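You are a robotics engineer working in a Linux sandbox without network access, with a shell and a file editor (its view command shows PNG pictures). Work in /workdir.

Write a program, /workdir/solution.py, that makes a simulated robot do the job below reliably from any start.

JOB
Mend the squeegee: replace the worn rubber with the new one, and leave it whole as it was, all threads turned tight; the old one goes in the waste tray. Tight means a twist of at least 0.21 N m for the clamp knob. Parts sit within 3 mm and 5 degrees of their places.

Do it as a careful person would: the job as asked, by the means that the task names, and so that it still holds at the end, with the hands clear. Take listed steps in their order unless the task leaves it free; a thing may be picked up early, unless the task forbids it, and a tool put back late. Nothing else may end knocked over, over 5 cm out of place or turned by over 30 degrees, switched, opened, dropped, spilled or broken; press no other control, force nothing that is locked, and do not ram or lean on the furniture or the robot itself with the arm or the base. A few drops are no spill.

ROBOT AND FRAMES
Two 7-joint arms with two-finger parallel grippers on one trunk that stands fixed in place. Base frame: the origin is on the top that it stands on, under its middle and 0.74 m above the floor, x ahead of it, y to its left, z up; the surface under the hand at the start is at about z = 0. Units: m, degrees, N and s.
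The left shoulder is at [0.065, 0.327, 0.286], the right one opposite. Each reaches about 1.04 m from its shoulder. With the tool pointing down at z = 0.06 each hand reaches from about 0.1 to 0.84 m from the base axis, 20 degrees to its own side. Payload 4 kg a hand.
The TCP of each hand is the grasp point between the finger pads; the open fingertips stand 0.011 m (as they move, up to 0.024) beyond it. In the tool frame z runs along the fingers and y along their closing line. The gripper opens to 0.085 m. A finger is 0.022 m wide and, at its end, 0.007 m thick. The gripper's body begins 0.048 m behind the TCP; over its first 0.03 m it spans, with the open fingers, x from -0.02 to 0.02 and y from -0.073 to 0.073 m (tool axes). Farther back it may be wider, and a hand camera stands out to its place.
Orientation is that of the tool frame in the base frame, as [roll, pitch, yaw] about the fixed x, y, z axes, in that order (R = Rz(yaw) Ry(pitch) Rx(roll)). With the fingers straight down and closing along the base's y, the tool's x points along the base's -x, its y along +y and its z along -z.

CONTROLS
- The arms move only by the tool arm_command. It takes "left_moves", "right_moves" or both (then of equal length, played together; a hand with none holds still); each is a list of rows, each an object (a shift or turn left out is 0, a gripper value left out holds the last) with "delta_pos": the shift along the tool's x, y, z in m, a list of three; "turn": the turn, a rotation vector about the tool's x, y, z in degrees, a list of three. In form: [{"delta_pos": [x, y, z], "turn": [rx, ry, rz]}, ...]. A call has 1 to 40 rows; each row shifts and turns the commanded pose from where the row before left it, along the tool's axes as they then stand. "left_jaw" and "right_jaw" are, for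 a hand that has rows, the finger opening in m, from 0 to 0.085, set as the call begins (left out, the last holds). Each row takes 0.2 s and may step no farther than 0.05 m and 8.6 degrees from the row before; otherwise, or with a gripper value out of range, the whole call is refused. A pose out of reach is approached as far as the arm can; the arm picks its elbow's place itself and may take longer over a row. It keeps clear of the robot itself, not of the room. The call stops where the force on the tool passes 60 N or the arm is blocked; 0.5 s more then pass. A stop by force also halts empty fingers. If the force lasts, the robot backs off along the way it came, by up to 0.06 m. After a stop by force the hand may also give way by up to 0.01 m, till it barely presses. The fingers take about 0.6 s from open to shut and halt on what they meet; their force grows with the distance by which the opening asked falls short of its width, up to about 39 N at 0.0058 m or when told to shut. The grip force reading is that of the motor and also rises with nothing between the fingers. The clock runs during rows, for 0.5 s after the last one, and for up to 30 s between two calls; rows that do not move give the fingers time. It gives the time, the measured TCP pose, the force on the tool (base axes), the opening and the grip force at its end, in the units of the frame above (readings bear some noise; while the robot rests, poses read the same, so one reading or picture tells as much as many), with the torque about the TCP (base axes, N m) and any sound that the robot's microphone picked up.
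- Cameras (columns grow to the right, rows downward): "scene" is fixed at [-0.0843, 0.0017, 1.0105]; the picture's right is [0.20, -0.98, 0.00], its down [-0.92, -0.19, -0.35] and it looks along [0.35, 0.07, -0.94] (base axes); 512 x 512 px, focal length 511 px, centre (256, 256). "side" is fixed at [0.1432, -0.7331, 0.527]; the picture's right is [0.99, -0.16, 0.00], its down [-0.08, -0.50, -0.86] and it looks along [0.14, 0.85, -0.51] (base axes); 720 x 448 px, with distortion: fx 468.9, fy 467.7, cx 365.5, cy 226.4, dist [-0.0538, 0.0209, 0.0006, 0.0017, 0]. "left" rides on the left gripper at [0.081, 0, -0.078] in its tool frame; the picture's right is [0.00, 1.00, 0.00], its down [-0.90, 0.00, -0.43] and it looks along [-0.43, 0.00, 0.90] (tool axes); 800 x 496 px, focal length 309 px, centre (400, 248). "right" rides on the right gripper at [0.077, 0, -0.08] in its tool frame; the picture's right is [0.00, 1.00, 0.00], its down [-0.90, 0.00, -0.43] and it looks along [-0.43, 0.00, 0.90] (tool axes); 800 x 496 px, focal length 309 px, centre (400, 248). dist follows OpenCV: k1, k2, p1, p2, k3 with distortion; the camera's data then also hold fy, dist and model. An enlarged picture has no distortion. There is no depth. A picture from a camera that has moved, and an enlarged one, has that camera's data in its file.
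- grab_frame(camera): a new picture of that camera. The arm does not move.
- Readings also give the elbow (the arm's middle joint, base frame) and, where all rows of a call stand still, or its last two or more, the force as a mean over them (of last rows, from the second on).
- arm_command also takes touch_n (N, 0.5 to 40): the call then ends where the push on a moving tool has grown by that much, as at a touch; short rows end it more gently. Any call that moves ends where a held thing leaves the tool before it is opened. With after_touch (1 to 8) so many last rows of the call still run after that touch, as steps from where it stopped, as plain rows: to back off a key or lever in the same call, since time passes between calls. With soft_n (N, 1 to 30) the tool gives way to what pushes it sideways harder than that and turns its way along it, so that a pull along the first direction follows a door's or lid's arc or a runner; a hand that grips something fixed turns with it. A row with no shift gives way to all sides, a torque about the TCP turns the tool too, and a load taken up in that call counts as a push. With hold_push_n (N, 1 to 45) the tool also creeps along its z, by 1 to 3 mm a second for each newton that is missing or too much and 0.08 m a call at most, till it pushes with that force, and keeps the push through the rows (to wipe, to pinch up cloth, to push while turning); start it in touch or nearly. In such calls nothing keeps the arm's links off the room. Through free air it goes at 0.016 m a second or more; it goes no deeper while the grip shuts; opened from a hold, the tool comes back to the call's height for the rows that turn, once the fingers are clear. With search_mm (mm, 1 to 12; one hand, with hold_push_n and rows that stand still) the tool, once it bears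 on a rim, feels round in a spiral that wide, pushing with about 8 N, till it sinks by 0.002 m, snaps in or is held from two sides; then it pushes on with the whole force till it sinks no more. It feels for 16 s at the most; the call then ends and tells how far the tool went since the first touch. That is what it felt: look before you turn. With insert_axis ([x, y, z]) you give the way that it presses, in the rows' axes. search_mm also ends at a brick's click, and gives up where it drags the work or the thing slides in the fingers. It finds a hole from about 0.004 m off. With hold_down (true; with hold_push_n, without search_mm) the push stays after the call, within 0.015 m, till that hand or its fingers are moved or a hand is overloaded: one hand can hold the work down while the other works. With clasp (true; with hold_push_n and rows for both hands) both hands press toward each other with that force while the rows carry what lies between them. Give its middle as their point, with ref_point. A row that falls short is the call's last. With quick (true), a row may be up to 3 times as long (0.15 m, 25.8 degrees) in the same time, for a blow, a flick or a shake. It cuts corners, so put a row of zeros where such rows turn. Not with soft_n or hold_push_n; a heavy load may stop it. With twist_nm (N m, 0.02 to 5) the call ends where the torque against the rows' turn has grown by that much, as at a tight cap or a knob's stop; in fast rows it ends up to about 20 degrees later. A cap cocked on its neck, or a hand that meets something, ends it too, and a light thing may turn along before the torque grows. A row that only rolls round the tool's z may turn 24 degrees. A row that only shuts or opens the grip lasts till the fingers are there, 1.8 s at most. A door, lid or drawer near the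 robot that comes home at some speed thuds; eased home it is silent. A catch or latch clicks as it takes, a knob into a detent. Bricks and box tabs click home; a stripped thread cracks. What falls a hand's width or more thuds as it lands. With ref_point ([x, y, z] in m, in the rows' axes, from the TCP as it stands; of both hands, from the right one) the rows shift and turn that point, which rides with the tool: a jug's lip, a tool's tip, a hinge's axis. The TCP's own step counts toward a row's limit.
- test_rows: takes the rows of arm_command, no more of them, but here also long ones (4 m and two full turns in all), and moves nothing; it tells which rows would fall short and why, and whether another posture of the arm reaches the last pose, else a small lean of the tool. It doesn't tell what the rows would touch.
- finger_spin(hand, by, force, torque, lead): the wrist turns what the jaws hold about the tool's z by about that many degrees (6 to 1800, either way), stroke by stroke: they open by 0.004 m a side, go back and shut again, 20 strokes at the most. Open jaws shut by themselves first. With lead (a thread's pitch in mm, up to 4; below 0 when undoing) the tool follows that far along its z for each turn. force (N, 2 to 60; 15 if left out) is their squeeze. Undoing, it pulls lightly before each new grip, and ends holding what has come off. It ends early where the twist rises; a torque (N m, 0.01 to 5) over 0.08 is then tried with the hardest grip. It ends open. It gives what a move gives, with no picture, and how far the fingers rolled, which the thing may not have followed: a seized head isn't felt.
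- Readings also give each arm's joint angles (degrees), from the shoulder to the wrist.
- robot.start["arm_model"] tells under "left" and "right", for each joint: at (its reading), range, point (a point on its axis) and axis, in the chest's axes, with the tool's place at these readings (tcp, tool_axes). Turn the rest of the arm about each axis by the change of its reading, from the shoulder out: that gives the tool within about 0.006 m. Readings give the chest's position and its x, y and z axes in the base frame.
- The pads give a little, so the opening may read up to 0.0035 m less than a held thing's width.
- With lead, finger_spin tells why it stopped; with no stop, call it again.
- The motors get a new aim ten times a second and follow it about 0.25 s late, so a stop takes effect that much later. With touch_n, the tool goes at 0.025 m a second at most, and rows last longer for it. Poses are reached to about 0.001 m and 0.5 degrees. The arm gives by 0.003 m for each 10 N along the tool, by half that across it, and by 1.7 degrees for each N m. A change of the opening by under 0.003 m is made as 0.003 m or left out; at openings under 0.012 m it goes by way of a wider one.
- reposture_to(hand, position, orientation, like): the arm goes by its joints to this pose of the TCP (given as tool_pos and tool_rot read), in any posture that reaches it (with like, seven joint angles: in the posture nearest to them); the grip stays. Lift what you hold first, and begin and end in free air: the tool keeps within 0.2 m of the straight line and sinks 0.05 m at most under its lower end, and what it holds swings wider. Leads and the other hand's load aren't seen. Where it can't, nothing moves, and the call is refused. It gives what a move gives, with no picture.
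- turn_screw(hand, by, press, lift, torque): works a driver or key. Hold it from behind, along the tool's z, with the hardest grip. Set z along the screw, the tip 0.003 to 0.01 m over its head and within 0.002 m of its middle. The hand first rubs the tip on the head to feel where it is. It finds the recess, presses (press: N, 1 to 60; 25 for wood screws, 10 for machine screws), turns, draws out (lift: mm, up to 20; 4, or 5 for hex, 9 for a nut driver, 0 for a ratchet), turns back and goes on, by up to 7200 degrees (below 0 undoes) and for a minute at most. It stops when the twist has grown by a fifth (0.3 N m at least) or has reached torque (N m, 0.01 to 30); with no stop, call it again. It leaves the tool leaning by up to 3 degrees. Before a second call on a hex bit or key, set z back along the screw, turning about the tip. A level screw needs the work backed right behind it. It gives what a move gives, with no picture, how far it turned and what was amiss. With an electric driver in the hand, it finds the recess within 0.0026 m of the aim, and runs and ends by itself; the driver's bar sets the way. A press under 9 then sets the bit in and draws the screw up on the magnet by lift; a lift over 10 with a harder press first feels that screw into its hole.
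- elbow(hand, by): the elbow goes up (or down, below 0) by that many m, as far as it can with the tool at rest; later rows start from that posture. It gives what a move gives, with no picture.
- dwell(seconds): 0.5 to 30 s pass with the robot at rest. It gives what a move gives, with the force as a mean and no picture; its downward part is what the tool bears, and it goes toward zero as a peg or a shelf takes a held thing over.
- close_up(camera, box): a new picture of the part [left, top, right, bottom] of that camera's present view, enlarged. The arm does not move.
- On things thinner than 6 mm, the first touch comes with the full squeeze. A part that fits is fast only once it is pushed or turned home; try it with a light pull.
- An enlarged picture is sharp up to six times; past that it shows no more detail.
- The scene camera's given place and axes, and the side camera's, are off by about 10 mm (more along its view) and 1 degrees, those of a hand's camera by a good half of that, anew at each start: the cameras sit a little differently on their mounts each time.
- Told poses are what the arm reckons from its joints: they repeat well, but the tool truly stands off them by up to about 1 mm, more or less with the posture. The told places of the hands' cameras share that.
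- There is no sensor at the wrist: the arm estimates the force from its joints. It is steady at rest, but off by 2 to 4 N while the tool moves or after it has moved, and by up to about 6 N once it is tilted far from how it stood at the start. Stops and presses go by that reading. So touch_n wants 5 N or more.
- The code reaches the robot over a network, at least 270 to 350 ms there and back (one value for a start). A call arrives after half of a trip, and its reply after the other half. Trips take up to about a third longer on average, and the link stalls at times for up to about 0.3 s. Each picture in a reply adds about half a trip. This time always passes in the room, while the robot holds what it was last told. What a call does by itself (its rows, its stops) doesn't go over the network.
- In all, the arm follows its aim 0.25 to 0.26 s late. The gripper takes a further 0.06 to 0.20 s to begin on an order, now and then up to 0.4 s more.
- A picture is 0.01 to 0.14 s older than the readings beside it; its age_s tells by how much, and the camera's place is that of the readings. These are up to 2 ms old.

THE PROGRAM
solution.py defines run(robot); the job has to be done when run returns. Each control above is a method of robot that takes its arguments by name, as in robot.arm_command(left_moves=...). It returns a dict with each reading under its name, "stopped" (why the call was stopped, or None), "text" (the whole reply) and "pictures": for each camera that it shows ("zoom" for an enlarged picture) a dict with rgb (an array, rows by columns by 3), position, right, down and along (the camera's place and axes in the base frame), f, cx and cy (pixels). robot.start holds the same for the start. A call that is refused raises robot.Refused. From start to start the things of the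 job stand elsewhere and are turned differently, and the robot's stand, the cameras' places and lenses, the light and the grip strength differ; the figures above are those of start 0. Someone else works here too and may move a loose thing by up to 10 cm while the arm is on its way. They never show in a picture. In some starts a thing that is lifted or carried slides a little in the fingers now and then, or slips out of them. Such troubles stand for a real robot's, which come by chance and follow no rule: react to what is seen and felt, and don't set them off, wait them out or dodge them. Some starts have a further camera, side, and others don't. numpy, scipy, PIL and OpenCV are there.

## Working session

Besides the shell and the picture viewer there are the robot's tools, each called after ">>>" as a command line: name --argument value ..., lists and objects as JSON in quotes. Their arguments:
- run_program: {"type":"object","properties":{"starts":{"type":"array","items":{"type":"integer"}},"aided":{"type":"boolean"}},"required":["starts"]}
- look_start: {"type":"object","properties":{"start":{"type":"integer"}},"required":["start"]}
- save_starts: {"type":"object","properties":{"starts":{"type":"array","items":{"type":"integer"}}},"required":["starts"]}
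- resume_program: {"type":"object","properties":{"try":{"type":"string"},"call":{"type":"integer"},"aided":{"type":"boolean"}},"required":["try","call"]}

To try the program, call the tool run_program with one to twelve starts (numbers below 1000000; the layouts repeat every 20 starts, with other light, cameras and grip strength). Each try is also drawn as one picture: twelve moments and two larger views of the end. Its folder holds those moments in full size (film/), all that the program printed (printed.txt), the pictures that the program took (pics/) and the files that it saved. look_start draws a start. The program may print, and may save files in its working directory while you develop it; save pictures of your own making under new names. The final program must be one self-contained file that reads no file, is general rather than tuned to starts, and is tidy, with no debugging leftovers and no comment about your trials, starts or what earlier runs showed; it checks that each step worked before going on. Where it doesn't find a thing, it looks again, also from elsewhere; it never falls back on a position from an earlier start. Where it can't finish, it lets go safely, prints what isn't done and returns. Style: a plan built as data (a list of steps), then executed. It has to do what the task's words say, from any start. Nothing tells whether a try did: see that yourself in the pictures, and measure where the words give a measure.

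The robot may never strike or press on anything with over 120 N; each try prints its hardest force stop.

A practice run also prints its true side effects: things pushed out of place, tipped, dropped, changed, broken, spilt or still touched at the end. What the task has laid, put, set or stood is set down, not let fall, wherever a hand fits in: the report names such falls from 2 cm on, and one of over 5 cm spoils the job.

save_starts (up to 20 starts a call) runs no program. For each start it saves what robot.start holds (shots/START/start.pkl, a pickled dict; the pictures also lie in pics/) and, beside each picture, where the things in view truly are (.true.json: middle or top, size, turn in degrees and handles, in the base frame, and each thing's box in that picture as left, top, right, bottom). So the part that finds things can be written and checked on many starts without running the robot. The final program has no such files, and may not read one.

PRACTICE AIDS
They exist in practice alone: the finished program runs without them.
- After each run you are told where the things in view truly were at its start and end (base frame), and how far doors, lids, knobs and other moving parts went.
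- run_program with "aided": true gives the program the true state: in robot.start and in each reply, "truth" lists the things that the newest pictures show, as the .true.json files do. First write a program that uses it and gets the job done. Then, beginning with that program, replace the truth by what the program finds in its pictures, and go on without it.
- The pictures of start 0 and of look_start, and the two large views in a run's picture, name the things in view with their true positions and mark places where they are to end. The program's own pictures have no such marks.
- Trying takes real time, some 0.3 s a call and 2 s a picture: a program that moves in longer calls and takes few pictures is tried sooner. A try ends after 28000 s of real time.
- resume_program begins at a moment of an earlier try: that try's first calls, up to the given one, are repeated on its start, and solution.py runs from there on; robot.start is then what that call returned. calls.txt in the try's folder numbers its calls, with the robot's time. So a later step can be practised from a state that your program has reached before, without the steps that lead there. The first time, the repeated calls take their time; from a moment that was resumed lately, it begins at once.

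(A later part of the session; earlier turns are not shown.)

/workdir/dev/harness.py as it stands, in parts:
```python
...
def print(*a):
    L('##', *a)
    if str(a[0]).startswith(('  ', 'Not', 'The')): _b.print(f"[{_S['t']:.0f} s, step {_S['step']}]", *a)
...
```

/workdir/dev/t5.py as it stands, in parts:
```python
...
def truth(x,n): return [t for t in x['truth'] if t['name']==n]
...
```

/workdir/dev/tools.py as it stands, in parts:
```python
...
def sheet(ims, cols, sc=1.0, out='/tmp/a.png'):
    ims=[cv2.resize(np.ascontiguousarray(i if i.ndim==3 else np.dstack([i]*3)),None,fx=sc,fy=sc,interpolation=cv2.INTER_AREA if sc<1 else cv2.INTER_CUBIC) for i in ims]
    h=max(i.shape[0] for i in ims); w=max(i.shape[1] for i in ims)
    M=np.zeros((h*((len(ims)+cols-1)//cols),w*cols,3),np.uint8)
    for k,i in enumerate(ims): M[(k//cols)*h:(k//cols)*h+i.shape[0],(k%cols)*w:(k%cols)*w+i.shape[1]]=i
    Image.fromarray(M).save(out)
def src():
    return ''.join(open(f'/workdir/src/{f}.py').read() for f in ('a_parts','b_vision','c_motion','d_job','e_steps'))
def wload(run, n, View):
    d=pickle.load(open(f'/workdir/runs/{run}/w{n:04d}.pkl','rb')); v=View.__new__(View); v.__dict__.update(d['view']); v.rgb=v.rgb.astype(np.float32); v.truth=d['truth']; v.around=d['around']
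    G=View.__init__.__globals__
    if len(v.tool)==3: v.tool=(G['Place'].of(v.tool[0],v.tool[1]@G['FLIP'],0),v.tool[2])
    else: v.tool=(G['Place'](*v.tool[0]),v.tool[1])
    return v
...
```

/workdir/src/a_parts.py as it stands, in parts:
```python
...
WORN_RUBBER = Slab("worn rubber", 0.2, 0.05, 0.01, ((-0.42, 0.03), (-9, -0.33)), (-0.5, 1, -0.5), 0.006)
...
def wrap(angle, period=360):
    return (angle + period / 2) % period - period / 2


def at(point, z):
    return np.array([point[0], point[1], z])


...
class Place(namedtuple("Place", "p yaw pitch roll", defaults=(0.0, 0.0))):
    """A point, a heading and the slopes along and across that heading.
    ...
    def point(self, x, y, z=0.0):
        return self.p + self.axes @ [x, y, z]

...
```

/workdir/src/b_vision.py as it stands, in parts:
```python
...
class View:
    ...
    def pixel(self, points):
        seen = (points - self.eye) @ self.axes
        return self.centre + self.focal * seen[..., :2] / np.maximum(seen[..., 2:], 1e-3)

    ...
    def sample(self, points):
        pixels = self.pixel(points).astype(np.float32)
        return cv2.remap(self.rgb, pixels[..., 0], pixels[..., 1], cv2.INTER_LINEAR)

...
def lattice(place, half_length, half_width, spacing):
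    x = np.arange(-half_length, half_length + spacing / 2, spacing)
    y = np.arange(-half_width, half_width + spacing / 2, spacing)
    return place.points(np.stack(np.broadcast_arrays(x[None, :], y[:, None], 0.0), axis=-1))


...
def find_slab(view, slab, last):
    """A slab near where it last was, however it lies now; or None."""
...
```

```bash
cd /workdir && cat src/d_job.py
```

```text
# ------------------------------------------------------------------------------------ handling

HOVER, LOOK_Z, CLEARANCE = 0.055, 0.18, 0.01
NUDGES = ((0, 0), (0, 0), (1, 0), (-1, 0), (0, 1), (0, -1))

Transfer = namedtuple("Transfer", "cost hand tilt take put goal")


class Part:
    """A loose slab: where it was last seen and, while it is held, where it sits in the tool.

    It is askew unless it is known to lie flat, with its top at one of its usual levels.
    """

    def __init__(self, shape, grip=None, seats=()):
        self.name, self.shape, self.grip, self.seats = shape.name, shape, grip, seats
        self.place = self.in_tool = None
        self.askew = False
        self.body = np.array(list(product(np.linspace(-0.5, 0.5, int(shape.length / 0.012) + 2) * shape.length,
                                          np.linspace(-0.5, 0.5, 5) * shape.width, (0, -shape.thickness))))

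    def levels(self):
        return self.shape.thickness, *self.seats

    def boxes(self):
        points = self.place.points(self.body)
        top = Place(at(points.mean(axis=0), points[:, 2].max()), self.place.yaw)
        block = [Box(top.backed(BLOCK.thickness), BLOCK.length, BLOCK.width)] if self.shape is BAR else []
        return [Box(top, self.shape.length, self.shape.width)] + block

    def tilts(self):
        """The tilts of the tool with which it may be taken and put down."""
        return [(tilt, tilt) for tilt in (0, 10, 20, 28, 35)]

    def yaws(self, place):
        return wrap(place.yaw, 180) + np.arange(-360, 361, 180)

    def grasp(self, place, yaw, tilt):
        """The tool's pose that holds it at a place."""
        place, lean = place.headed(yaw), np.radians(tilt)
        rise = fingertip(self.grip.width) * np.cos(lean) + 0.011 * np.sin(lean) - self.grip.depth
        return place._replace(p=place.point(-self.grip.aside, 0, rise), pitch=place.pitch + tilt)

    def tips(self, opening):
        """The outer corners of the fingertips, in the tool's frame."""
        half = opening / 2 + 0.007
        return np.array(list(product((-0.011, 0.011), (-half, half), (-fingertip(self.grip.width),))))

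    def aim(self, pose, goal):
        """The tool's pose, near this one, that brings it to a goal as it sits in the fingers."""
        return goal.headed(pose.yaw + self.in_tool.yaw).carrying(self.in_tool.inverse())

    def is_in(self, hand):
        return abs(hand.opening - self.grip.width) < 0.005

    def lies_at(self, goal):
        turn = wrap(self.place.yaw - goal.yaw, 360 if self.shape is BAR else 180)
        return not self.askew and np.linalg.norm(self.place.p - goal.p) < 0.003 and (self.shape is KNOB or abs(turn) < 3)


class Knob(Part):
    """A clamp knob. It stands upright, or it has tumbled onto its side (pitch 90) or its head (180)."""

    def __init__(self, name, stud_x):
        super().__init__(KNOB, KNOB_GRIP)
        self.name, self.stud_x = name, stud_x
        self.wound = THREAD_ANGLE

    def top_on_stud(self):
        return np.interp(self.wound, (0, THREAD_ANGLE), (KNOB_LOOSE_TOP, KNOB_TOP))

    def wind(self, angle):
        self.wound = np.clip(self.wound + angle, 0, THREAD_ANGLE)
        self.place = Place(at(self.place.p, self.top_on_stud()), 0.0)

    def levels(self):
        return KNOB.thickness, self.top_on_stud()

    def tilts(self):
        """A tumbled knob is rolled over by about a quarter turn on its way."""
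        return [(tilt, 65) for tilt in (-25, -15, -5)] if self.place.slope > 45 else [(0, 0)]

    def yaws(self, place):
        if 45 < place.slope < 135:
            return wrap(place.yaw + 180) + np.arange(-360, 361, 360)
        return np.arange(-400, 401, 20)

    def grasp(self, place, yaw, tilt):
        yaw = place.headed(yaw).yaw if 45 < place.slope < 135 else yaw
        beyond = self.grip.depth - KNOB_HEAD / 2 if tilt == 0 else 0.003
        return Place(place.point(0, 0, -KNOB_HEAD / 2), yaw, tilt).backed(fingertip(self.grip.width) - beyond)

    def aim(self, pose, goal):
        return pose.shifted(goal.point(0, 0, -KNOB_HEAD / 2) - pose.carrying(self.in_tool).point(0, 0, -KNOB_HEAD / 2))


class Bench:
    """Two hands and what they know of the things on the bench: finding, reaching and carrying."""

    def __init__(self, robot):
        self.robot = robot
        self.both = [Hand(robot, "right"), Hand(robot, "left")]
        self.hands, self.hand, self.held = [], None, None
        self.holder = self.rest = self.scene = None
        self.scene_error = np.zeros(3)
        self.knobs = [Knob("first knob", -STUD_X), Knob("second knob", STUD_X)]
        self.bar = Part(BAR, BAR_GRIP, [BAR_TOP])
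        self.worn = Part(WORN_RUBBER, RUBBER_GRIP, [SLOT_TOP, TRAY_FLOOR + WORN_RUBBER.thickness])
        self.new = Part(NEW_RUBBER, RUBBER_GRIP, [SLOT_TOP, REST.thickness + NEW_RUBBER.thickness])
        self.tray = Part(TRAY)

    def on_holder(self, x, y, z):
        return Place(self.holder.point(x, y, z), self.holder.yaw)

    def on_stud(self, knob, z=None):
        return self.on_holder(knob.stud_x, STUD_Y, z or knob.top_on_stud())

    def boxes(self, but):
        """All that stands on the bench but for one part; the fixture's plate comes first."""
        boxes = [Box(self.on_holder(x, y, top), *size) for x, y, top, *size in FIXTURE_BOXES] + [self.rest]
        return boxes + [box for part in (*self.knobs, self.bar, self.worn, self.new, self.tray)
                        if part is not but for box in part.boxes()]

    def on_fixture(self, part):
        return self.boxes(part)[0].gap(part.place.p) == 0

    # Choosing

    def retire(self):
        """Take the working hand out of the way."""
        if self.hand:
            self.hand.retire(self.hand.side * 75)
        self.hand = None

    def use(self, hand):
        if hand is not self.hand:
            self.retire()
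        self.hand = hand

    def choose(self, transfers, sweeps=(0, 0)):
        """Take up the easiest transfer whose poses its arm confirms; a sweep is a stroke at one of them."""
        ranked = sorted((t for t in transfers if np.isfinite(t.cost)), key=lambda t: t.cost + 1.5 * (t.hand is not self.hand))
        for hand in dict.fromkeys(t.hand for t in ranked):
            self.use(hand)
            options = [t for t in ranked if t.hand is hand]
            while options:
                best = options[0]
                poses = [best.take, best.take.turned(sweeps[0]), best.put, best.put.turned(sweeps[1])]
                if hand.can_reach(poses):
                    return best
                bad = best.put if hand.can_reach(poses[:2]) else best.take
                options = [t for t in options if t.take is not bad and t.put is not bad]
        raise Trouble("no hand reaches there")

    def crowding(self, part, pose, boxes):
        """How near a grasp comes to other things, and to the leaflet behind the fixture."""
        body = pose.points(GRIPPER)
        if headroom(body, boxes, 0.008).min() < 0.004:
            return np.inf
        x, y, z = self.holder.local(body).T
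        behind = np.max(y[(np.abs(x) < 0.2) & (z < 0.28)] - 0.085, initial=0)
        return (behind / 0.01) ** 2 + 6 * (headroom(pose.points(part.tips(part.grip.opening)), boxes, 0.003).min() < 0)

    def stances(self, hand, part, place, tilt, sweep=0):
        """The grasps of a part at a place, as (cost, pose)."""
        found, boxes = [], self.boxes(part)
        for yaw in part.yaws(place):
            pose = part.grasp(place, yaw, tilt)
            poses = [pose.turned(angle) for angle in {0, sweep / 2, sweep}]
            strain = max(hand.strain(each) for each in poses + [pose.shifted(0.1 * UP)])
            if np.isfinite(strain):
                found.append((strain + max(self.crowding(part, each, boxes) for each in poses), pose))
        return found

    def plan_transfer(self, part, goals, sweeps=(0, 0)):
        """Choose the hand, the grasp and one of the goals, given as (cost, place)."""
        transfers = []
        for hand, (rank, (tilt, last_tilt)) in product(self.hands, enumerate(part.tilts())):
            takes = self.stances(hand, part, part.place, tilt, sweeps[0])
            for goal_cost, goal in goals if takes else ():
                for (first, take), (second, put) in product(takes, self.stances(hand, part, goal, last_tilt, sweeps[1])):
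                    turn = put.yaw - take.yaw - sweeps[0]
                    if part.shape is not BAR or abs(wrap(turn - goal.yaw + part.place.yaw)) < 90:
                        way = rank + abs(turn) / 60 + abs(take.yaw - hand.pose.yaw) / 400
                        transfers.append(Transfer(goal_cost + first + second + way, hand, tilt, take, put, goal))
        return self.choose(transfers, sweeps)

    def free_spots(self, part):
        """Clear places on the bench before the fixture, as (cost, place), the best first."""
        taken, feet = self.boxes(part), [at(hand.shoulder, 0) for hand in self.both]
        ground = ConvexHull(np.vstack([box.corners for box in taken] + feet)[:, :2]).equations
        taken += [Box(Place(foot, 0), 0.14, 0.14) for foot in feet] + [Box(Place(np.zeros(3), 0), 0.13, 0.1)]
        if part.shape is KNOB and self.on_fixture(self.bar):
            # Leave the bar its spot and the rubbers their ways.
            taken += [Box(spot, BAR.length, BAR.width) for _, spot in self.free_spots(self.bar)[:1]]
            slot = self.holder.point(0, SLOT_Y)
            taken += [Box(Place((slot + end) / 2, heading(end - slot)), apart(slot, end), NEW_RUBBER.width)
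                      for end in (self.tray.place.p, self.new.place.p)]

        centres = lattice(self.on_holder(0, -0.19, 0), 0.3, 0.15, 0.01).reshape(-1, 3)
        points = centres[:, None] + Place(np.zeros(3), self.holder.yaw).points(part.body[::2])
        room = np.min([box.gap(points).min(axis=1) for box in taken], axis=0)
        colours = np.log(self.scene.sample(points + self.scene_error) + 4)
        colours -= np.median(colours[room > 0], axis=(0, 1))
        clutter = ((np.ptp(colours, axis=-1) > 0.25) | (np.abs(colours[..., 1]) > 0.6)).mean(axis=1)
        elbow_room = np.min([np.linalg.norm(centres - foot, axis=1) for foot in [*feet, np.zeros(3)]], axis=0)
        costs = (np.linalg.norm(centres - self.holder.p, axis=1) / 0.15 + np.linalg.norm(centres - part.place.p, axis=1) / 0.15
                 + 3 * clutter + (np.maximum(0.04 - room, 0) / 0.02) ** 2 + (np.maximum(0.17 - elbow_room, 0) / 0.03) ** 2)
        costs[(centres[:, :2] @ ground[:, :2].T + ground[:, 2]).max(axis=1) > 0] = np.inf
        costs[room < (0.022 if part.shape is KNOB else 0.012)] = np.inf

        spots = []
        while np.isfinite(costs.min()) and len(spots) < 5:
            best = centres[costs.argmin()]
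            spots.append((costs.min(), Place(at(best, part.shape.thickness), self.holder.yaw)))
            costs[np.linalg.norm(centres - best, axis=1) < 0.045] = np.inf
        return spots

    # Finding

    def look_at_scene(self):
        self.scene = View(self.robot.grab_frame(camera="scene")["pictures"]["scene"])
        return self.scene

    def views_over(self, point):
        """Wide views of the hands' cameras from several sides of a point."""
        for hand in sorted(self.hands, key=lambda hand: hand is not self.hand):
            poses = [Place(at(point, 0.22), self.holder.yaw + turn) for turn in range(-450, 451, 90)]
            for pose in sorted(poses, key=lambda pose: abs(pose.yaw - hand.pose.yaw)):
                if hand.strain(pose) < 2 and self.holder.local(pose.p)[1] < 0.05:
                    self.use(hand)
                    if hand.can_reach([pose]):
                        hand.travel(pose, 0.085)
                        yield hand.look()

    def wide_views(self, near):
        """Views from over a point, of the whole scene and from before the fixture."""
        yield from self.views_over(near)
        self.retire()
        yield self.look_at_scene()
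        yield from self.views_over(self.holder.point(0, -0.1))

    def spot(self, part, view, reach):
        """Note a part's rough place if a wide view shows it; returns whether it does."""
        last = part.place
        if part.shape is KNOB:
            tops = [ring for z in (KNOB.thickness, 0.05) for ring in find_rings(view, at(last.p, z), 0.16)]
            tops += [head for head, _ in find_hubs(view, at(last.p, KNOB.thickness), 0.16)]
            found = [Place(top, 0.0) for top in tops if not self.is_other_knob(part, top, 0.025)]
        else:
            found = [place.headed(last.yaw) for place in rough_slabs(view, part.shape, last.p[2])]
        place = min(found, key=lambda place: apart(place.p, last.p), default=None)
        if place is None or apart(place.p, last.p) > reach:
            return False
        part.place, part.askew = place.shifted(-self.scene_error * (view is self.scene)), True
        return True

    def search(self, part, reach=0.25):
        """Find a part roughly, looking from one place after another."""
        if not any(self.spot(part, view, reach) for view in self.wide_views(part.place.p)):
            raise Trouble(f"the {part.name} was not found")

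    def is_other_knob(self, knob, point, distance):
        return any(apart(other.place.p, point) < distance for other in self.knobs if other is not knob)

    def sight_knob(self, knob):
        """One view confirms a knob's place; if it has changed, a second one tells how it lies."""
        hand, last = self.hand, knob.place
        view = hand.look(last.p, 0.06)
        if knob.askew or not any(apart(ring, last.p) < 0.002 for ring in find_rings(view, last.p, 0.003)):
            pose = hand.pose
            hand.move(pose.shifted(np.copysign(0.05, -pose.axes[:, 1] @ self.holder.axes[:, 1]) * pose.axes[:, 1]), rests=2)
            found = find_knobs([view, hand.look(last.p, 0.06)], last.p, 0.04)
            hand.move(pose)
            found = [place for place in found if not self.is_other_knob(knob, place.p, 0.018)]
            if not found:
                return False
            knob.place = min(found, key=lambda place: round(apart(place.p, last.p), 2))
        knob.askew = True
        for level in knob.levels():
            if knob.place.slope < 45 and abs(knob.place.p[2] - level) < 0.0035:
                for ring in find_rings(view, view.relevel(knob.place.p, level), 0.003)[:1]:
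                    knob.place, knob.askew = Place(ring, 0.0), False
        return True

    def sight_slab(self, part):
        view, slack = self.hand.look(), 2 if part.shape.fray else 1
        place = find_slab(view, part.shape, part.place)
        if place is None:
            return self.spot(part, view, 0.15)
        level, flat = min(part.levels(), key=lambda level: abs(level - place.p[2])), None
        if abs(level - place.p[2]) < 0.003 * slack and abs(place.pitch) < 1.6 * slack and abs(place.roll) < 4 * slack:
            flat = fit_slab(view, part.shape, Place(view.relevel(place.p, level), place.yaw), LEVEL)
        part.place, part.askew = flat or place, flat is None
        if part.shape is BAR:
            part.place = bar_heading(view, part.place)
        return True

    def sight(self, part):
        """Note the exact place of a part under the hand; returns whether it was seen."""
        return self.sight_knob(part) if part.shape is KNOB else self.sight_slab(part)

    def locate(self, part):
        """Bring a part's place up to date; it is a trouble if it lies far from where it was."""
        last, seen = part.place, self.sight(part)
        if not seen:
            self.search(part)
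        if not seen or apart(part.place.p, last.p) > 0.035 or abs(part.place.slope - last.slope) > 45:
            raise Trouble(f"the {part.name} does not lie as expected")

    def measure_holder(self, yaw):
        """Bring the squeegee's frame up to date, from the tips of its bare studs."""
        for ahead in (0.035, 0.06, 0.02):
            self.hand.travel(Place(at(self.holder.point(0, STUD_Y) + ahead * unit(yaw), LOOK_Z), yaw), 0.085)
            guesses = [self.on_stud(knob, STUD_TOP).p for knob in self.knobs]
            tips = [find_stud(self.hand.look(guess, 0.012), guess) for guess in guesses]
            if all(tip is not None for tip in tips) and abs(apart(*tips) - 2 * STUD_X) < 0.001:
                self.holder = holder_from(tips)
                return

    # Taking, carrying and putting down

    def approach(self, part, transfer):
        """Open the fingers round a part, going by what the hand sees on its way."""
        hand, pose = self.hand, transfer.take
        for _ in range(4):
            hand.travel(pose.backed(HOVER), part.grip.opening)
            self.locate(part)
            last, pose = pose, part.grasp(part.place, pose.yaw, transfer.tilt)
            if pose.near(last, 0.006, 5):
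                break
        if part.askew:
            # Its height is less sure, so feel for what it lies on. The fingers lengthen as they shut.
            growth = fingertip(part.grip.width) - fingertip(part.grip.opening)
            hand.move(pose.backed(0.04))
            hand.lower(pose.backed(-0.003 - growth), 8, 0.004)
            hand.move(hand.pose.backed(0.001 + growth))
        else:
            hand.move(pose.backed(0.02), rests=2)
            if hand.lower(pose, 12, 0.005) > 0.003:
                raise Trouble(f"the fingers met something over the {part.name}")

    def seize(self, part):
        self.hand.set_jaw(0.0)
        if not part.is_in(self.hand):
            part.askew = True
            raise Trouble(f"the fingers missed the {part.name}")
        part.in_tool = self.hand.pose.inverse().carrying(part.place)
        if part.shape is not KNOB:
            part.in_tool = part.in_tool._replace(roll=0.0)
        self.held = part
        self.see_in_hand(part, hanging=False)

    def see_in_hand(self, part, hanging=True):
        """Measure anew where a held part sits in the fingers, in which it may have slid."""
        hand = self.hand
        if not part.is_in(hand):
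            raise Trouble(f"the {part.name} has slipped out")
        last, place = hand.pose.carrying(part.in_tool), None
        if part.shape is not KNOB:
            place = fit_slab(hand.look(), part.shape, last, HELD)
        elif abs(hand.pose.pitch) < 3 and last.slope < 10:
            view = hand.look(last.p, 0.025)
            for ring in find_rings(view, last.p, 0.012)[:1]:
                # One view can't tell a knob that has sunk from one that is nearer the camera.
                eye, x = hand.pose.local(view.eye)[0], hand.pose.local(ring)[0]
                stretch = max((part.in_tool.p[0] - eye) / (x - eye), 1) if hanging else 1
                place = last._replace(p=view.eye + (ring - view.eye) * stretch)
        if place and np.linalg.norm(place.p - last.p) < 0.02:
            part.in_tool = hand.pose.inverse().carrying(place)

    def carry(self, part, put):
        """Lift a held part and take it over to a pose, low over what lies on the way."""
        hand, boxes = self.hand, self.boxes(part)
        way = [hand.pose] + hand.pose.way_to(put, 0.015, 6)
        load = np.vstack([part.in_tool.points(part.body), part.tips(part.grip.width + 0.006), GRIPPER])
        heights = np.array([pose.p[2] + CLEARANCE - headroom(pose.points(load), boxes, 0.01).min() for pose in way])
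        heights = np.minimum(np.maximum.accumulate(heights), np.maximum.accumulate(heights[::-1])[::-1])
        steps = np.arange(len(way))
        heights = (heights - 0.012 * np.abs(steps - steps[:, None])).max(axis=1)
        way = [pose._replace(p=at(pose.p, z)) for pose, z in zip(way, heights)]
        hand.move(way[0], step=0.008)
        hand.move(*way[1:], step=0.03)

    def set_down(self, part, put, goal):
        """Lower a held part till it bears; returns how far over its goal that was."""
        self.see_in_hand(part)
        pose = part.aim(put, goal)
        self.hand.settle(pose.raised(max(self.hand.pose.p[2], pose.p[2] + 0.005)))
        return self.hand.lower(pose.shifted(-0.004 * UP), 5, 0.002) - 0.004

    def insert(self, part, put, goal):
        """Set a held part into a seat that it only just fits."""
        height = self.hand.pose.p[2]
        for x, y in NUDGES:
            if self.set_down(part, put, goal._replace(p=goal.point(0.0008 * x, 0.0008 * y))) < 0.003:
                return
            self.hand.move(self.hand.pose.raised(height), step=0.006)
        raise Trouble(f"the {part.name} did not go into its seat")

    def release(self, part, goal):
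        """Open the fingers, draw back and see where the part lies."""
        place = self.hand.pose.carrying(part.in_tool)
        part.place, part.askew = Place(at(place.p, goal.p[2]), place.yaw), False
        self.hand.set_jaw(part.grip.opening)
        self.held = None
        self.hand.move(self.hand.pose.backed(HOVER), step=0.02)
        self.locate(part)

    def lay(self, part, put, goal):
        """Carry a held part to a goal and leave it there."""
        self.carry(part, part.aim(put, goal))
        if self.set_down(part, put, goal) > 0.012:
            raise Trouble(f"something is in the way of the {part.name}")
        self.release(part, goal)

    def put_aside(self, part):
        """Lay a held part on a free spot, in whatever grasp it is held."""
        hand, pose = self.hand, self.hand.pose
        part.place = pose.carrying(part.in_tool)
        puts = [(cost, part.aim(pose, spot), spot) for cost, spot in self.free_spots(part)]
        transfer = self.choose([Transfer(cost + hand.strain(put), hand, None, pose, put, spot) for cost, put, spot in puts])
        self.lay(part, transfer.put, transfer.goal)

    def let_go(self):
        """After a trouble: set down what is held, open the fingers, rise and see what has become of it."""
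        if self.held and self.held.is_in(self.hand):
            try:
                self.put_aside(self.held)
            except Trouble:
                if self.held and self.held.is_in(self.hand):
                    self.hand.lower(self.hand.pose._replace(p=at(self.hand.pose.p, 0.02)), 5, 0.003)
        hand, part, self.held = self.hand, self.held, None
        if part:
            place = hand.pose.carrying(part.in_tool)
            part.place, part.askew = Place(at(place.p, part.shape.thickness), place.yaw), True
        if hand and not hand.perched:
            hand.set_jaw(part.grip.opening if part else min(hand.opening + 0.016, 0.085))
            hand.move(hand.pose.raised(TRAVEL_Z), step=0.02)
        if part and not self.sight(part):
            self.search(part)
```

```bash
cd /workdir && cat src/e_steps.py; ls runs; nproc
```

```text
# --------------------------------------------------------------------------------------- the job


class Mending(Bench):
    """The steps of the job. Each one checks its result, and may be begun again after a trouble."""

    def find_squeegee(self):
        for hand in self.both:
            hand.move(hand.pose.raised(PERCH_Z))
        self.holder = find_fixture(self.look_at_scene())
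        if self.holder is None:
            for hand in self.both:
                hand.retire(hand.bearing(hand.pose.p) + hand.side * 25)
            raise Trouble("the squeegee was not found")
        self.hands = [hand for hand in self.both if self.holder.local(hand.shoulder)[1] < 0.1] or self.both
        for hand in self.both:
            hand.retire(hand.side * 75 if hand in self.hands else 0)
        self.holder = find_fixture(self.look_at_scene()) or self.holder

    def calibrate(self):
        """Find how each hand's camera sits on its mount, by looking at the knobs from several sides."""
        rough = self.holder
        for hand in sorted(self.hands, key=lambda hand: apart(hand.shoulder, rough.p)):
            self.use(hand)
            yaws = rough.yaw + np.arange(-540, 541, 180)
            first = min(yaws, key=lambda yaw: abs(yaw - hand.bearing(rough.p) - hand.side * 90))
            sightings = []
            for turn, z, aside in ((0, 0.2, -0.03), (0, 0.11, 0), (90, 0.16, -0.03), (180, 0.11, -0.02), (180, 0.2, 0)):
                pose = Place(self.holder.point(0, aside, z), first + hand.side * turn)
                if not hand.can_reach([pose]):
                    continue
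                hand.travel(pose)
                knobs = [self.on_stud(knob).p for knob in self.knobs]
                view = hand.look(knobs, 0.045)
                rings = [find_rings(view, knob, 0.045) for knob in knobs]
                sightings += [(view, index, view.pixel(found[0])) for index, found in enumerate(rings) if found]
                if all(rings) and len(sightings) == 2:
                    self.holder = holder_from([found[0] for found in rings])
            if len(sightings) < 6:
                raise Trouble(f"the {hand.name} hand did not see the knobs")
            correction, knobs, miss = solve_mount(sightings, knobs)
            if miss > 0.001 or abs(apart(*knobs) - 2 * STUD_X) > 0.002:
                raise Trouble(f"the views of the {hand.name} hand do not agree")
            hand.correction, self.holder = correction, holder_from(knobs)

        self.scene_error = (find_fixture(self.scene) or rough).p - self.holder.p
        for knob in self.knobs:
            knob.place = self.on_stud(knob)
        self.bar.place = self.on_holder(0, BAR_Y, BAR_TOP)
        self.worn.place = self.on_holder(0, SLOT_Y, SLOT_TOP)

    def find_supplies(self):
        for part in (self.new, self.tray):
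            part.place = self.on_holder(0, -0.1, part.levels()[-1])
            if not self.spot(part, self.scene, 0.6):
                self.search(part, 0.6)
        self.rest = Box(self.new.place.backed(-NEW_RUBBER.thickness), REST.length, REST.width)

    def take_off(self, knob):
        """Undo a knob and lay it aside."""
        if knob.place.slope > 45 or apart(knob.place.p, self.on_stud(knob).p) > 0.004:
            knob.wound = 0
            return self.clear_away(knob)
        transfer = self.plan_transfer(knob, self.free_spots(knob), (STROKE, 0))
        hand = transfer.hand
        self.approach(knob, transfer)
        while knob.wound > 0 and not knob.askew:
            hand.stroke(STROKE)
            knob.wind(-STROKE)
        # The last strokes pull at the knob, for which it is taken deeper.
        hand.move(hand.pose.backed(-0.004))
        for _ in range(2 * THREAD_ANGLE // STROKE):
            reply = self.robot.finger_spin(hand=hand.name, by=-STROKE, force=30, torque=0.6, lead=-1000 * THREAD_PITCH)
            stopped = hand.read(reply)
            if stopped:
                break
            hand.roll(transfer.take.yaw - hand.pose.yaw, KNOB_GRIP.opening - 0.004)
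        if "come off" not in str(stopped) or not knob.is_in(hand):
            raise Trouble(f"the {knob.name} did not come off")
        knob.wound = 0
        knob.place = Place(hand.pose.point(0, 0, KNOB_GRIP.depth - fingertip(KNOB_GRIP.width)), 0.0)
        self.seize(knob)
        self.lay_aside(knob, transfer)

    def clear_away(self, part):
        """Take a part up and lay it on a free spot."""
        transfer = self.plan_transfer(part, self.free_spots(part))
        self.approach(part, transfer)
        self.seize(part)
        self.lay_aside(part, transfer)

    def lay_aside(self, part, transfer):
        self.lay(part, transfer.put, transfer.goal)
        if part.askew:
            raise Trouble(f"the {part.name} does not lie flat on the bench")

    def worn_is_in_tray(self):
        return self.worn.place.p[2] < 0.022 and self.tray.boxes()[0].gap(self.worn.boxes()[0].corners).max() < 0.003

    def throw_out_worn(self):
        """Lay the worn rubber in the waste tray."""
        level = TRAY_FLOOR + WORN_RUBBER.thickness
        transfer = self.plan_transfer(self.worn, [(0, self.tray.place.backed(level - TRAY.thickness))])
        self.hand.travel(transfer.put.raised(LOOK_Z), 0.085)
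        self.locate(self.tray)
        if self.worn_is_in_tray():
            return
        self.approach(self.worn, transfer)
        self.seize(self.worn)
        self.lay(self.worn, transfer.put, self.tray.place.backed(level - TRAY.thickness))
        self.hand.move(self.hand.pose.raised(LOOK_Z), jaw=0.085)
        self.locate(self.tray)
        if not self.worn_is_in_tray():
            raise Trouble("the worn rubber does not lie in the tray")

    def seat(self, part, y, top):
        """Put the new rubber or the bar in its place on the holder."""
        if part.lies_at(self.on_holder(0, y, top)):
            return
        transfer = self.plan_transfer(part, [(0, self.on_holder(0, y, top))])
        if not self.on_fixture(part):
            self.measure_holder(transfer.put.yaw)
        goal, planned = self.on_holder(0, y, top), part.place
        self.approach(part, transfer)
        if part.shape is BAR and abs(wrap(part.place.yaw - planned.yaw)) > 90:
            raise Trouble("the clamp bar lies the other way round")
        self.seize(part)
        self.carry(part, part.aim(transfer.put, goal))
        self.insert(part, transfer.put, goal)
        self.release(part, goal)
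        if not part.lies_at(goal):
            raise Trouble(f"the {part.name} does not lie in its seat")

    def put_on(self, knob):
        """Set a knob on its stud, down to the start of the thread."""
        if knob.lies_at(self.on_stud(knob)):
            return
        if knob.askew or self.on_fixture(knob):
            self.take_off(knob)
        goal, tip = self.on_stud(knob), self.on_stud(knob, STUD_TOP).p
        transfer = self.plan_transfer(knob, [(0, goal)], (0, -STROKE))
        hand = transfer.hand
        hand.travel(transfer.put.raised(0.14).shifted(0.035 * unit(transfer.put.yaw)), KNOB_GRIP.opening)
        seen = find_stud(hand.look(tip, 0.012), tip)
        if seen is not None:
            goal = goal._replace(p=at(seen, KNOB_LOOSE_TOP))
        self.approach(knob, transfer)
        self.seize(knob)
        self.carry(knob, knob.aim(transfer.put, goal))
        if self.set_down(knob, transfer.put, goal) > 0.003:
            hand.play([STILL] * 3, hold_push_n=8, search_mm=3)
            if np.linalg.norm(hand.pose.carrying(knob.in_tool).p - goal.p) > 0.0045:
                raise Trouble(f"the {knob.name} did not go onto its stud")
        self.release(knob, goal)
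        if not knob.lies_at(self.on_stud(knob)):
            raise Trouble(f"the {knob.name} does not sit on its stud")

    def turn_tight(self, knob):
        """Run a knob down its thread in quick strokes, then tighten it in small, measured turns."""
        self.put_on(knob)
        transfer = self.choose([Transfer(cost + abs(pose.yaw - hand.pose.yaw) / 400, hand, 0, pose, pose, None)
                                for hand in self.hands for cost, pose in self.stances(hand, knob, knob.place, 0, -STROKE)],
                               (-STROKE, 0))
        hand = transfer.hand
        self.approach(knob, transfer)
        if knob.askew:
            raise Trouble(f"the {knob.name} has not followed its thread")
        while knob.wound < THREAD_ANGLE - STROKE:
            hand.idle_twists.append(hand.stroke(-STROKE))
            knob.wind(STROKE)
        self.tighten(knob)
        hand.set_jaw(KNOB_GRIP.opening)
        hand.move(hand.pose.backed(HOVER), step=0.02)
        self.locate(knob)
        if not knob.lies_at(self.on_stud(knob, KNOB_TOP)):
            raise Trouble(f"the {knob.name} has not come down on the bar")

    def tighten(self, knob):
        """Turn till the twist, averaged over several readings, is well over what counts as tight."""
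        hand = self.hand
        zero = np.median(hand.idle_twists)
        knob.wind(STROKE)
        for _ in range(6):
            hand.set_jaw(0.0)
            turned, twists = 0.0, [0.0] * 8
            while turned < STROKE:
                angle = min(6.0 if np.mean(twists[-3:]) < 0.5 * TIGHT_NM else 1.5, STROKE - turned)
                hand.roll(-angle, rise=-THREAD_PITCH * angle / 360)
                turned += angle
                twists.append(hand.twist - zero)
                if np.mean(twists[-8:]) > 1.5 * TIGHT_NM:
                    return
            if np.mean(twists[-16:]) > 1.25 * TIGHT_NM:
                return
            hand.roll(STROKE, KNOB_GRIP.opening - 0.004)
        raise Trouble(f"the {knob.name} does not get tight")


Step = namedtuple("Step", "aim action arguments", defaults=((),))
ATTEMPTS = 12


def make_plan(job):
    first, second = job.knobs
    return [
        Step("find the squeegee", job.find_squeegee),
        Step("calibrate the hands' cameras", job.calibrate),
        Step("find the new rubber and the waste tray", job.find_supplies),
        Step("take off the first knob", job.take_off, [first]),
        Step("take off the second knob", job.take_off, [second]),
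        Step("lift off the clamp bar", job.clear_away, [job.bar]),
        Step("lay the worn rubber in the waste tray", job.throw_out_worn),
        Step("lay the new rubber in the holder", job.seat, [job.new, SLOT_Y, SLOT_TOP]),
        Step("put the clamp bar back", job.seat, [job.bar, BAR_Y, BAR_TOP]),
        Step("put the first knob on", job.put_on, [first]),
        Step("turn the first knob tight", job.turn_tight, [first]),
        Step("put the second knob on", job.put_on, [second]),
        Step("turn the second knob tight", job.turn_tight, [second]),
        Step("take the hands clear", job.retire),
    ]


def attempt(job, action, *arguments):
    """Whether an action went through."""
    try:
        action(*arguments)
        return True
    except (Trouble, job.robot.Refused) as trouble:
        print(f"   {trouble}")
        return False


def perform(job, step):
    """Carry out a step, beginning it again after each trouble."""
    for _ in range(ATTEMPTS):
        if attempt(job, step.action, *step.arguments):
            return True
        attempt(job, job.let_go)
    return False


def run(robot):
    job = Mending(robot)
    plan = make_plan(job)
    for index, step in enumerate(plan):
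        print(f"{index + 1}. {step.aim}")
        if not perform(job, step):
            attempt(job, job.retire)
            print("Not done: " + "; ".join(rest.aim for rest in plan[index:]))
            return
    print("The squeegee is mended.")
002_start1
003_start1
004_start1
005_start1
006_start1
007_start1
008_start1
009_start0
009_start7
010_start0
010_start7
011_start0
011_start7
2
```

```bash
cd /workdir/dev && cat > t9.py <<'E'
from tools import *
exec(src())
ims=[]
for n in (228,235,247,251,262,273):
    v=wload('011_start0',n,View); t=v.truth['worn rubber'][0]; c=np.array(t['centre']); print(n,t, v.rgb.shape)
    im=v.rgb.astype(np.uint8).copy()
    px=v.pixel(c); x,y=int(px[0]),int(px[1])
    ims.append(im)
sheet(ims,2,1.0)
E
python3 t9.py
```

```text
228 {'name': 'worn rubber', 'centre': [0.289, 0.109, 0.025], 'size': [0.2, 0.05, 0.01], 'yaw': -90.0, 'tilt': 0, 'foot_top_z': [0.02, 0.03]} (496, 800, 3)
235 {'name': 'worn rubber', 'centre': [0.289, 0.109, 0.025], 'size': [0.2, 0.05, 0.01], 'yaw': -90.0, 'tilt': 0, 'foot_top_z': [0.02, 0.03]} (496, 800, 3)
247 {'name': 'worn rubber', 'centre': [0.262, -0.002, 0.033], 'size': [0.2, 0.05, 0.01], 'yaw': -86.0, 'tilt': 2, 'foot_top_z': [0.024, 0.041]} (496, 800, 3)
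251 {'name': 'worn rubber', 'centre': [0.262, -0.002, 0.033], 'size': [0.2, 0.05, 0.01], 'yaw': -86.0, 'tilt': 2, 'foot_top_z': [0.024, 0.041]} (496, 800, 3)
262 {'name': 'worn rubber', 'centre': [0.262, -0.002, 0.033], 'size': [0.2, 0.05, 0.01], 'yaw': -86.0, 'tilt': 2, 'foot_top_z': [0.024, 0.041]} (496, 800, 3)
273 {'name': 'worn rubber', 'centre': [0.262, -0.002, 0.033], 'size': [0.2, 0.05, 0.01], 'yaw': -86.0, 'tilt': 2, 'foot_top_z': [0.024, 0.041]} (496, 800, 3)
```

View /tmp/a.png

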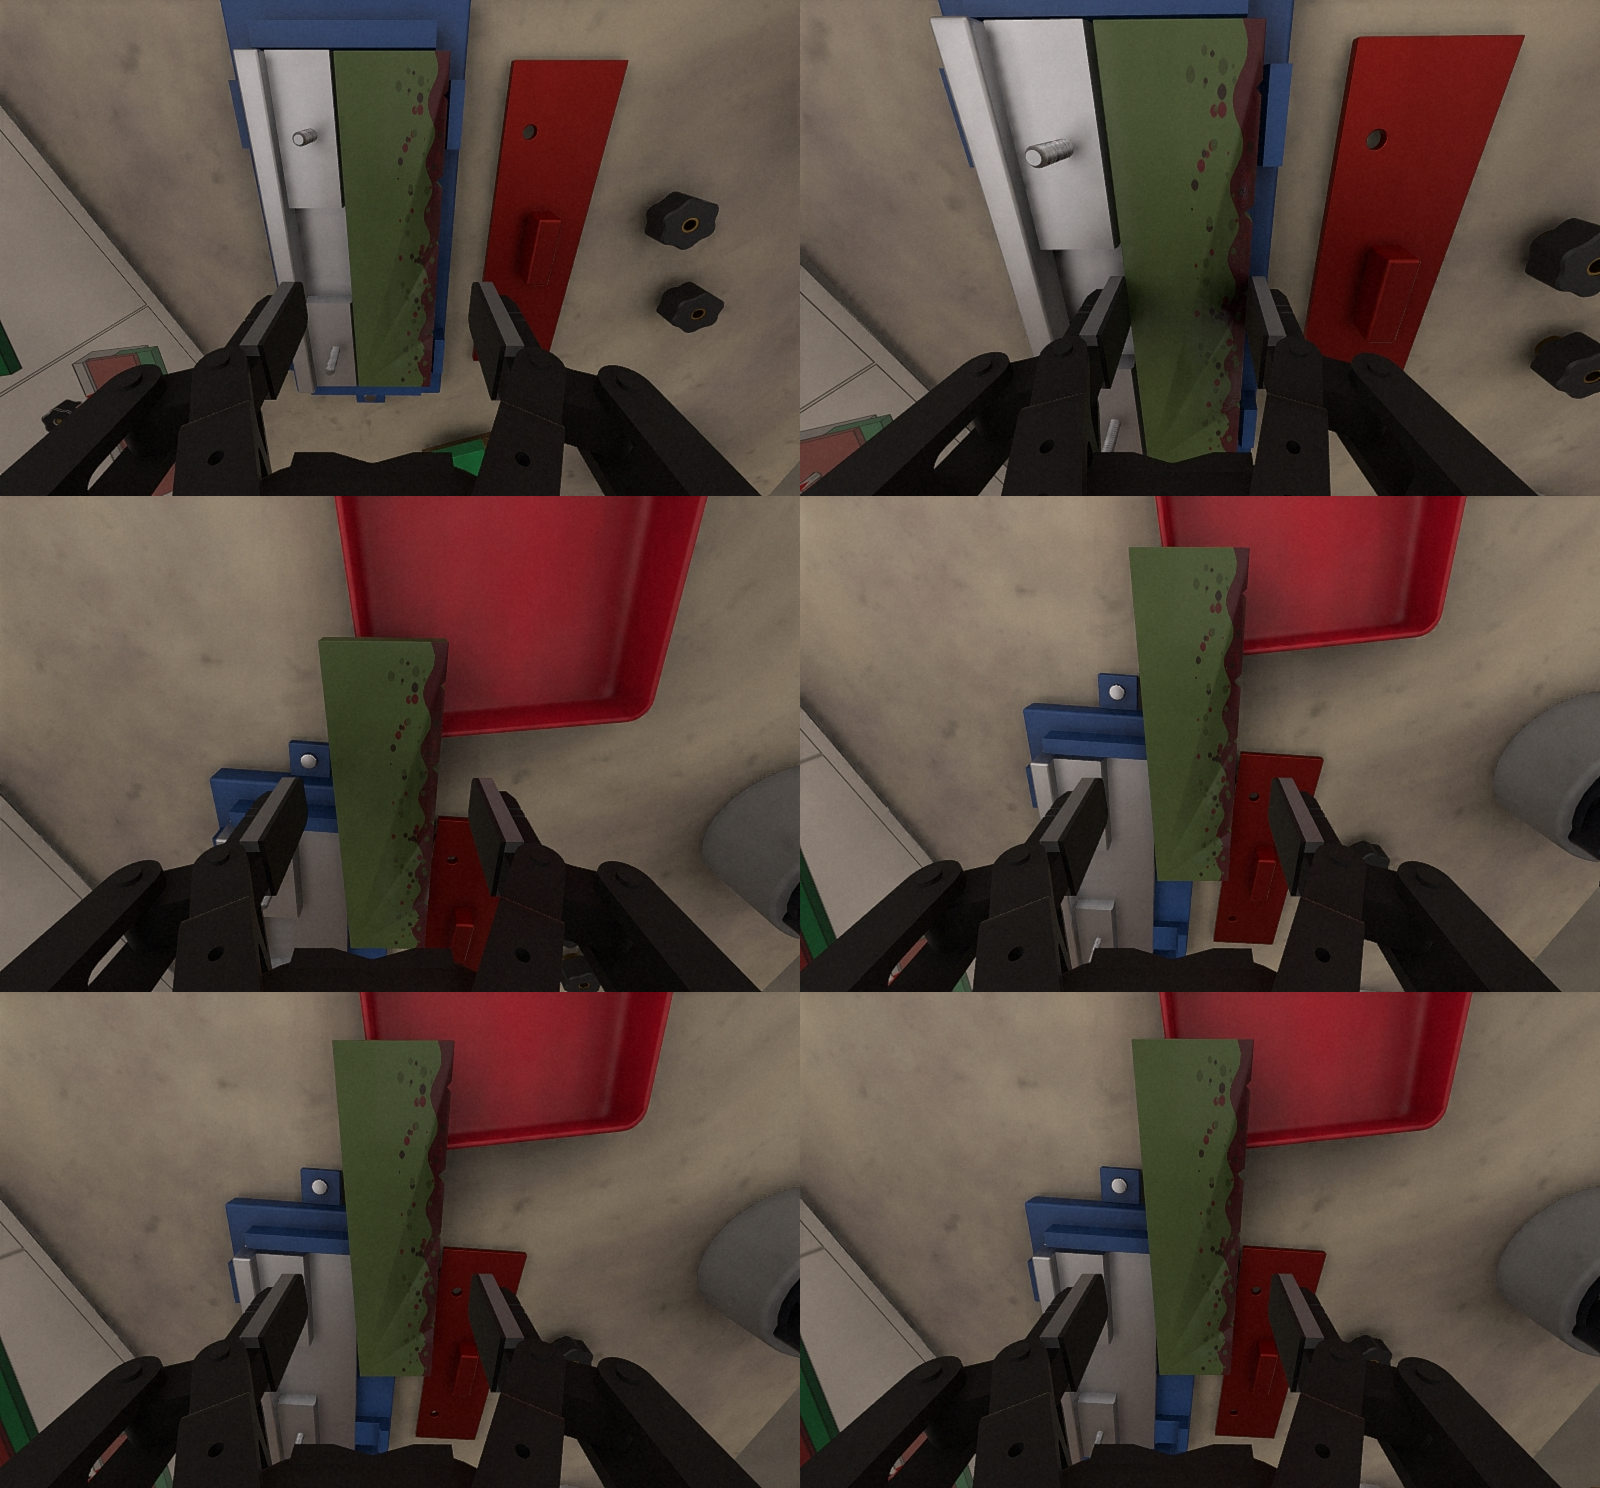

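```bash
cd /workdir/dev && cat > t9.py <<'E'
from tools import *
exec(src())
np.set_printoptions(precision=1,suppress=True,linewidth=170)
ims=[]
for n in (228,235,247,251,262):
    v=wload('011_start0',n,View); t=v.truth['worn rubber'][0]; c=np.array(t['centre'])
    P=Place(c+[0,0,.005],t['yaw'])
    if n in (228,235,251):
        pts=lattice(P,.11,.035,.0002); ims.append(v.sample(pts).astype(np.uint8))
    for dy in (0,180):
        p=find_slab(v,WORN_RUBBER,Place(at(c+[.004,.006,0],.03 if n<240 else .01),t['yaw']+dy+2))
        print(n,dy,None if p is None else ((p.point(0,0,-.005)-c)*1e3,np.array([wrap(p.yaw-t['yaw'],180),p.pitch,p.roll])))
sheet(ims,1,1.0)
E
python3 t9.py
```

```text
228 0 (array([-0.4,  0.8, -2. ]), array([0.2, 1.1, 0. ]))
228 180 (array([ 5.8,  0.9, -1.8]), array([-0.2, -0.8,  0.9]))
235 0 (array([ 0.5,  0.4, -6.6]), array([-0.2, -0.6, -0.4]))
235 180 (array([ 6.1,  0.9, -5.2]), array([-0.5,  1.7,  2.4]))
247 0 (array([ 1.1, -1. , -6.4]), array([-0.3, -6.8,  6. ]))
247 180 (array([ 6. ,  1. , -2.6]), array([ 0.3,  1.9, -0.6]))
251 0 (array([ 0.3,  1.5, -1.5]), array([ -1.5,  -5.2, -11.8]))
251 180 (array([ 6. ,  1.7, -3.3]), array([-0. ,  2.8,  3.9]))
262 0 (array([ 0.3,  1.6, -1.4]), array([ -1.9,  -5.7, -14.2]))
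262 180 (array([4.9, 2.4, 2.5]), array([-1.5,  5.4, 13.6]))
```

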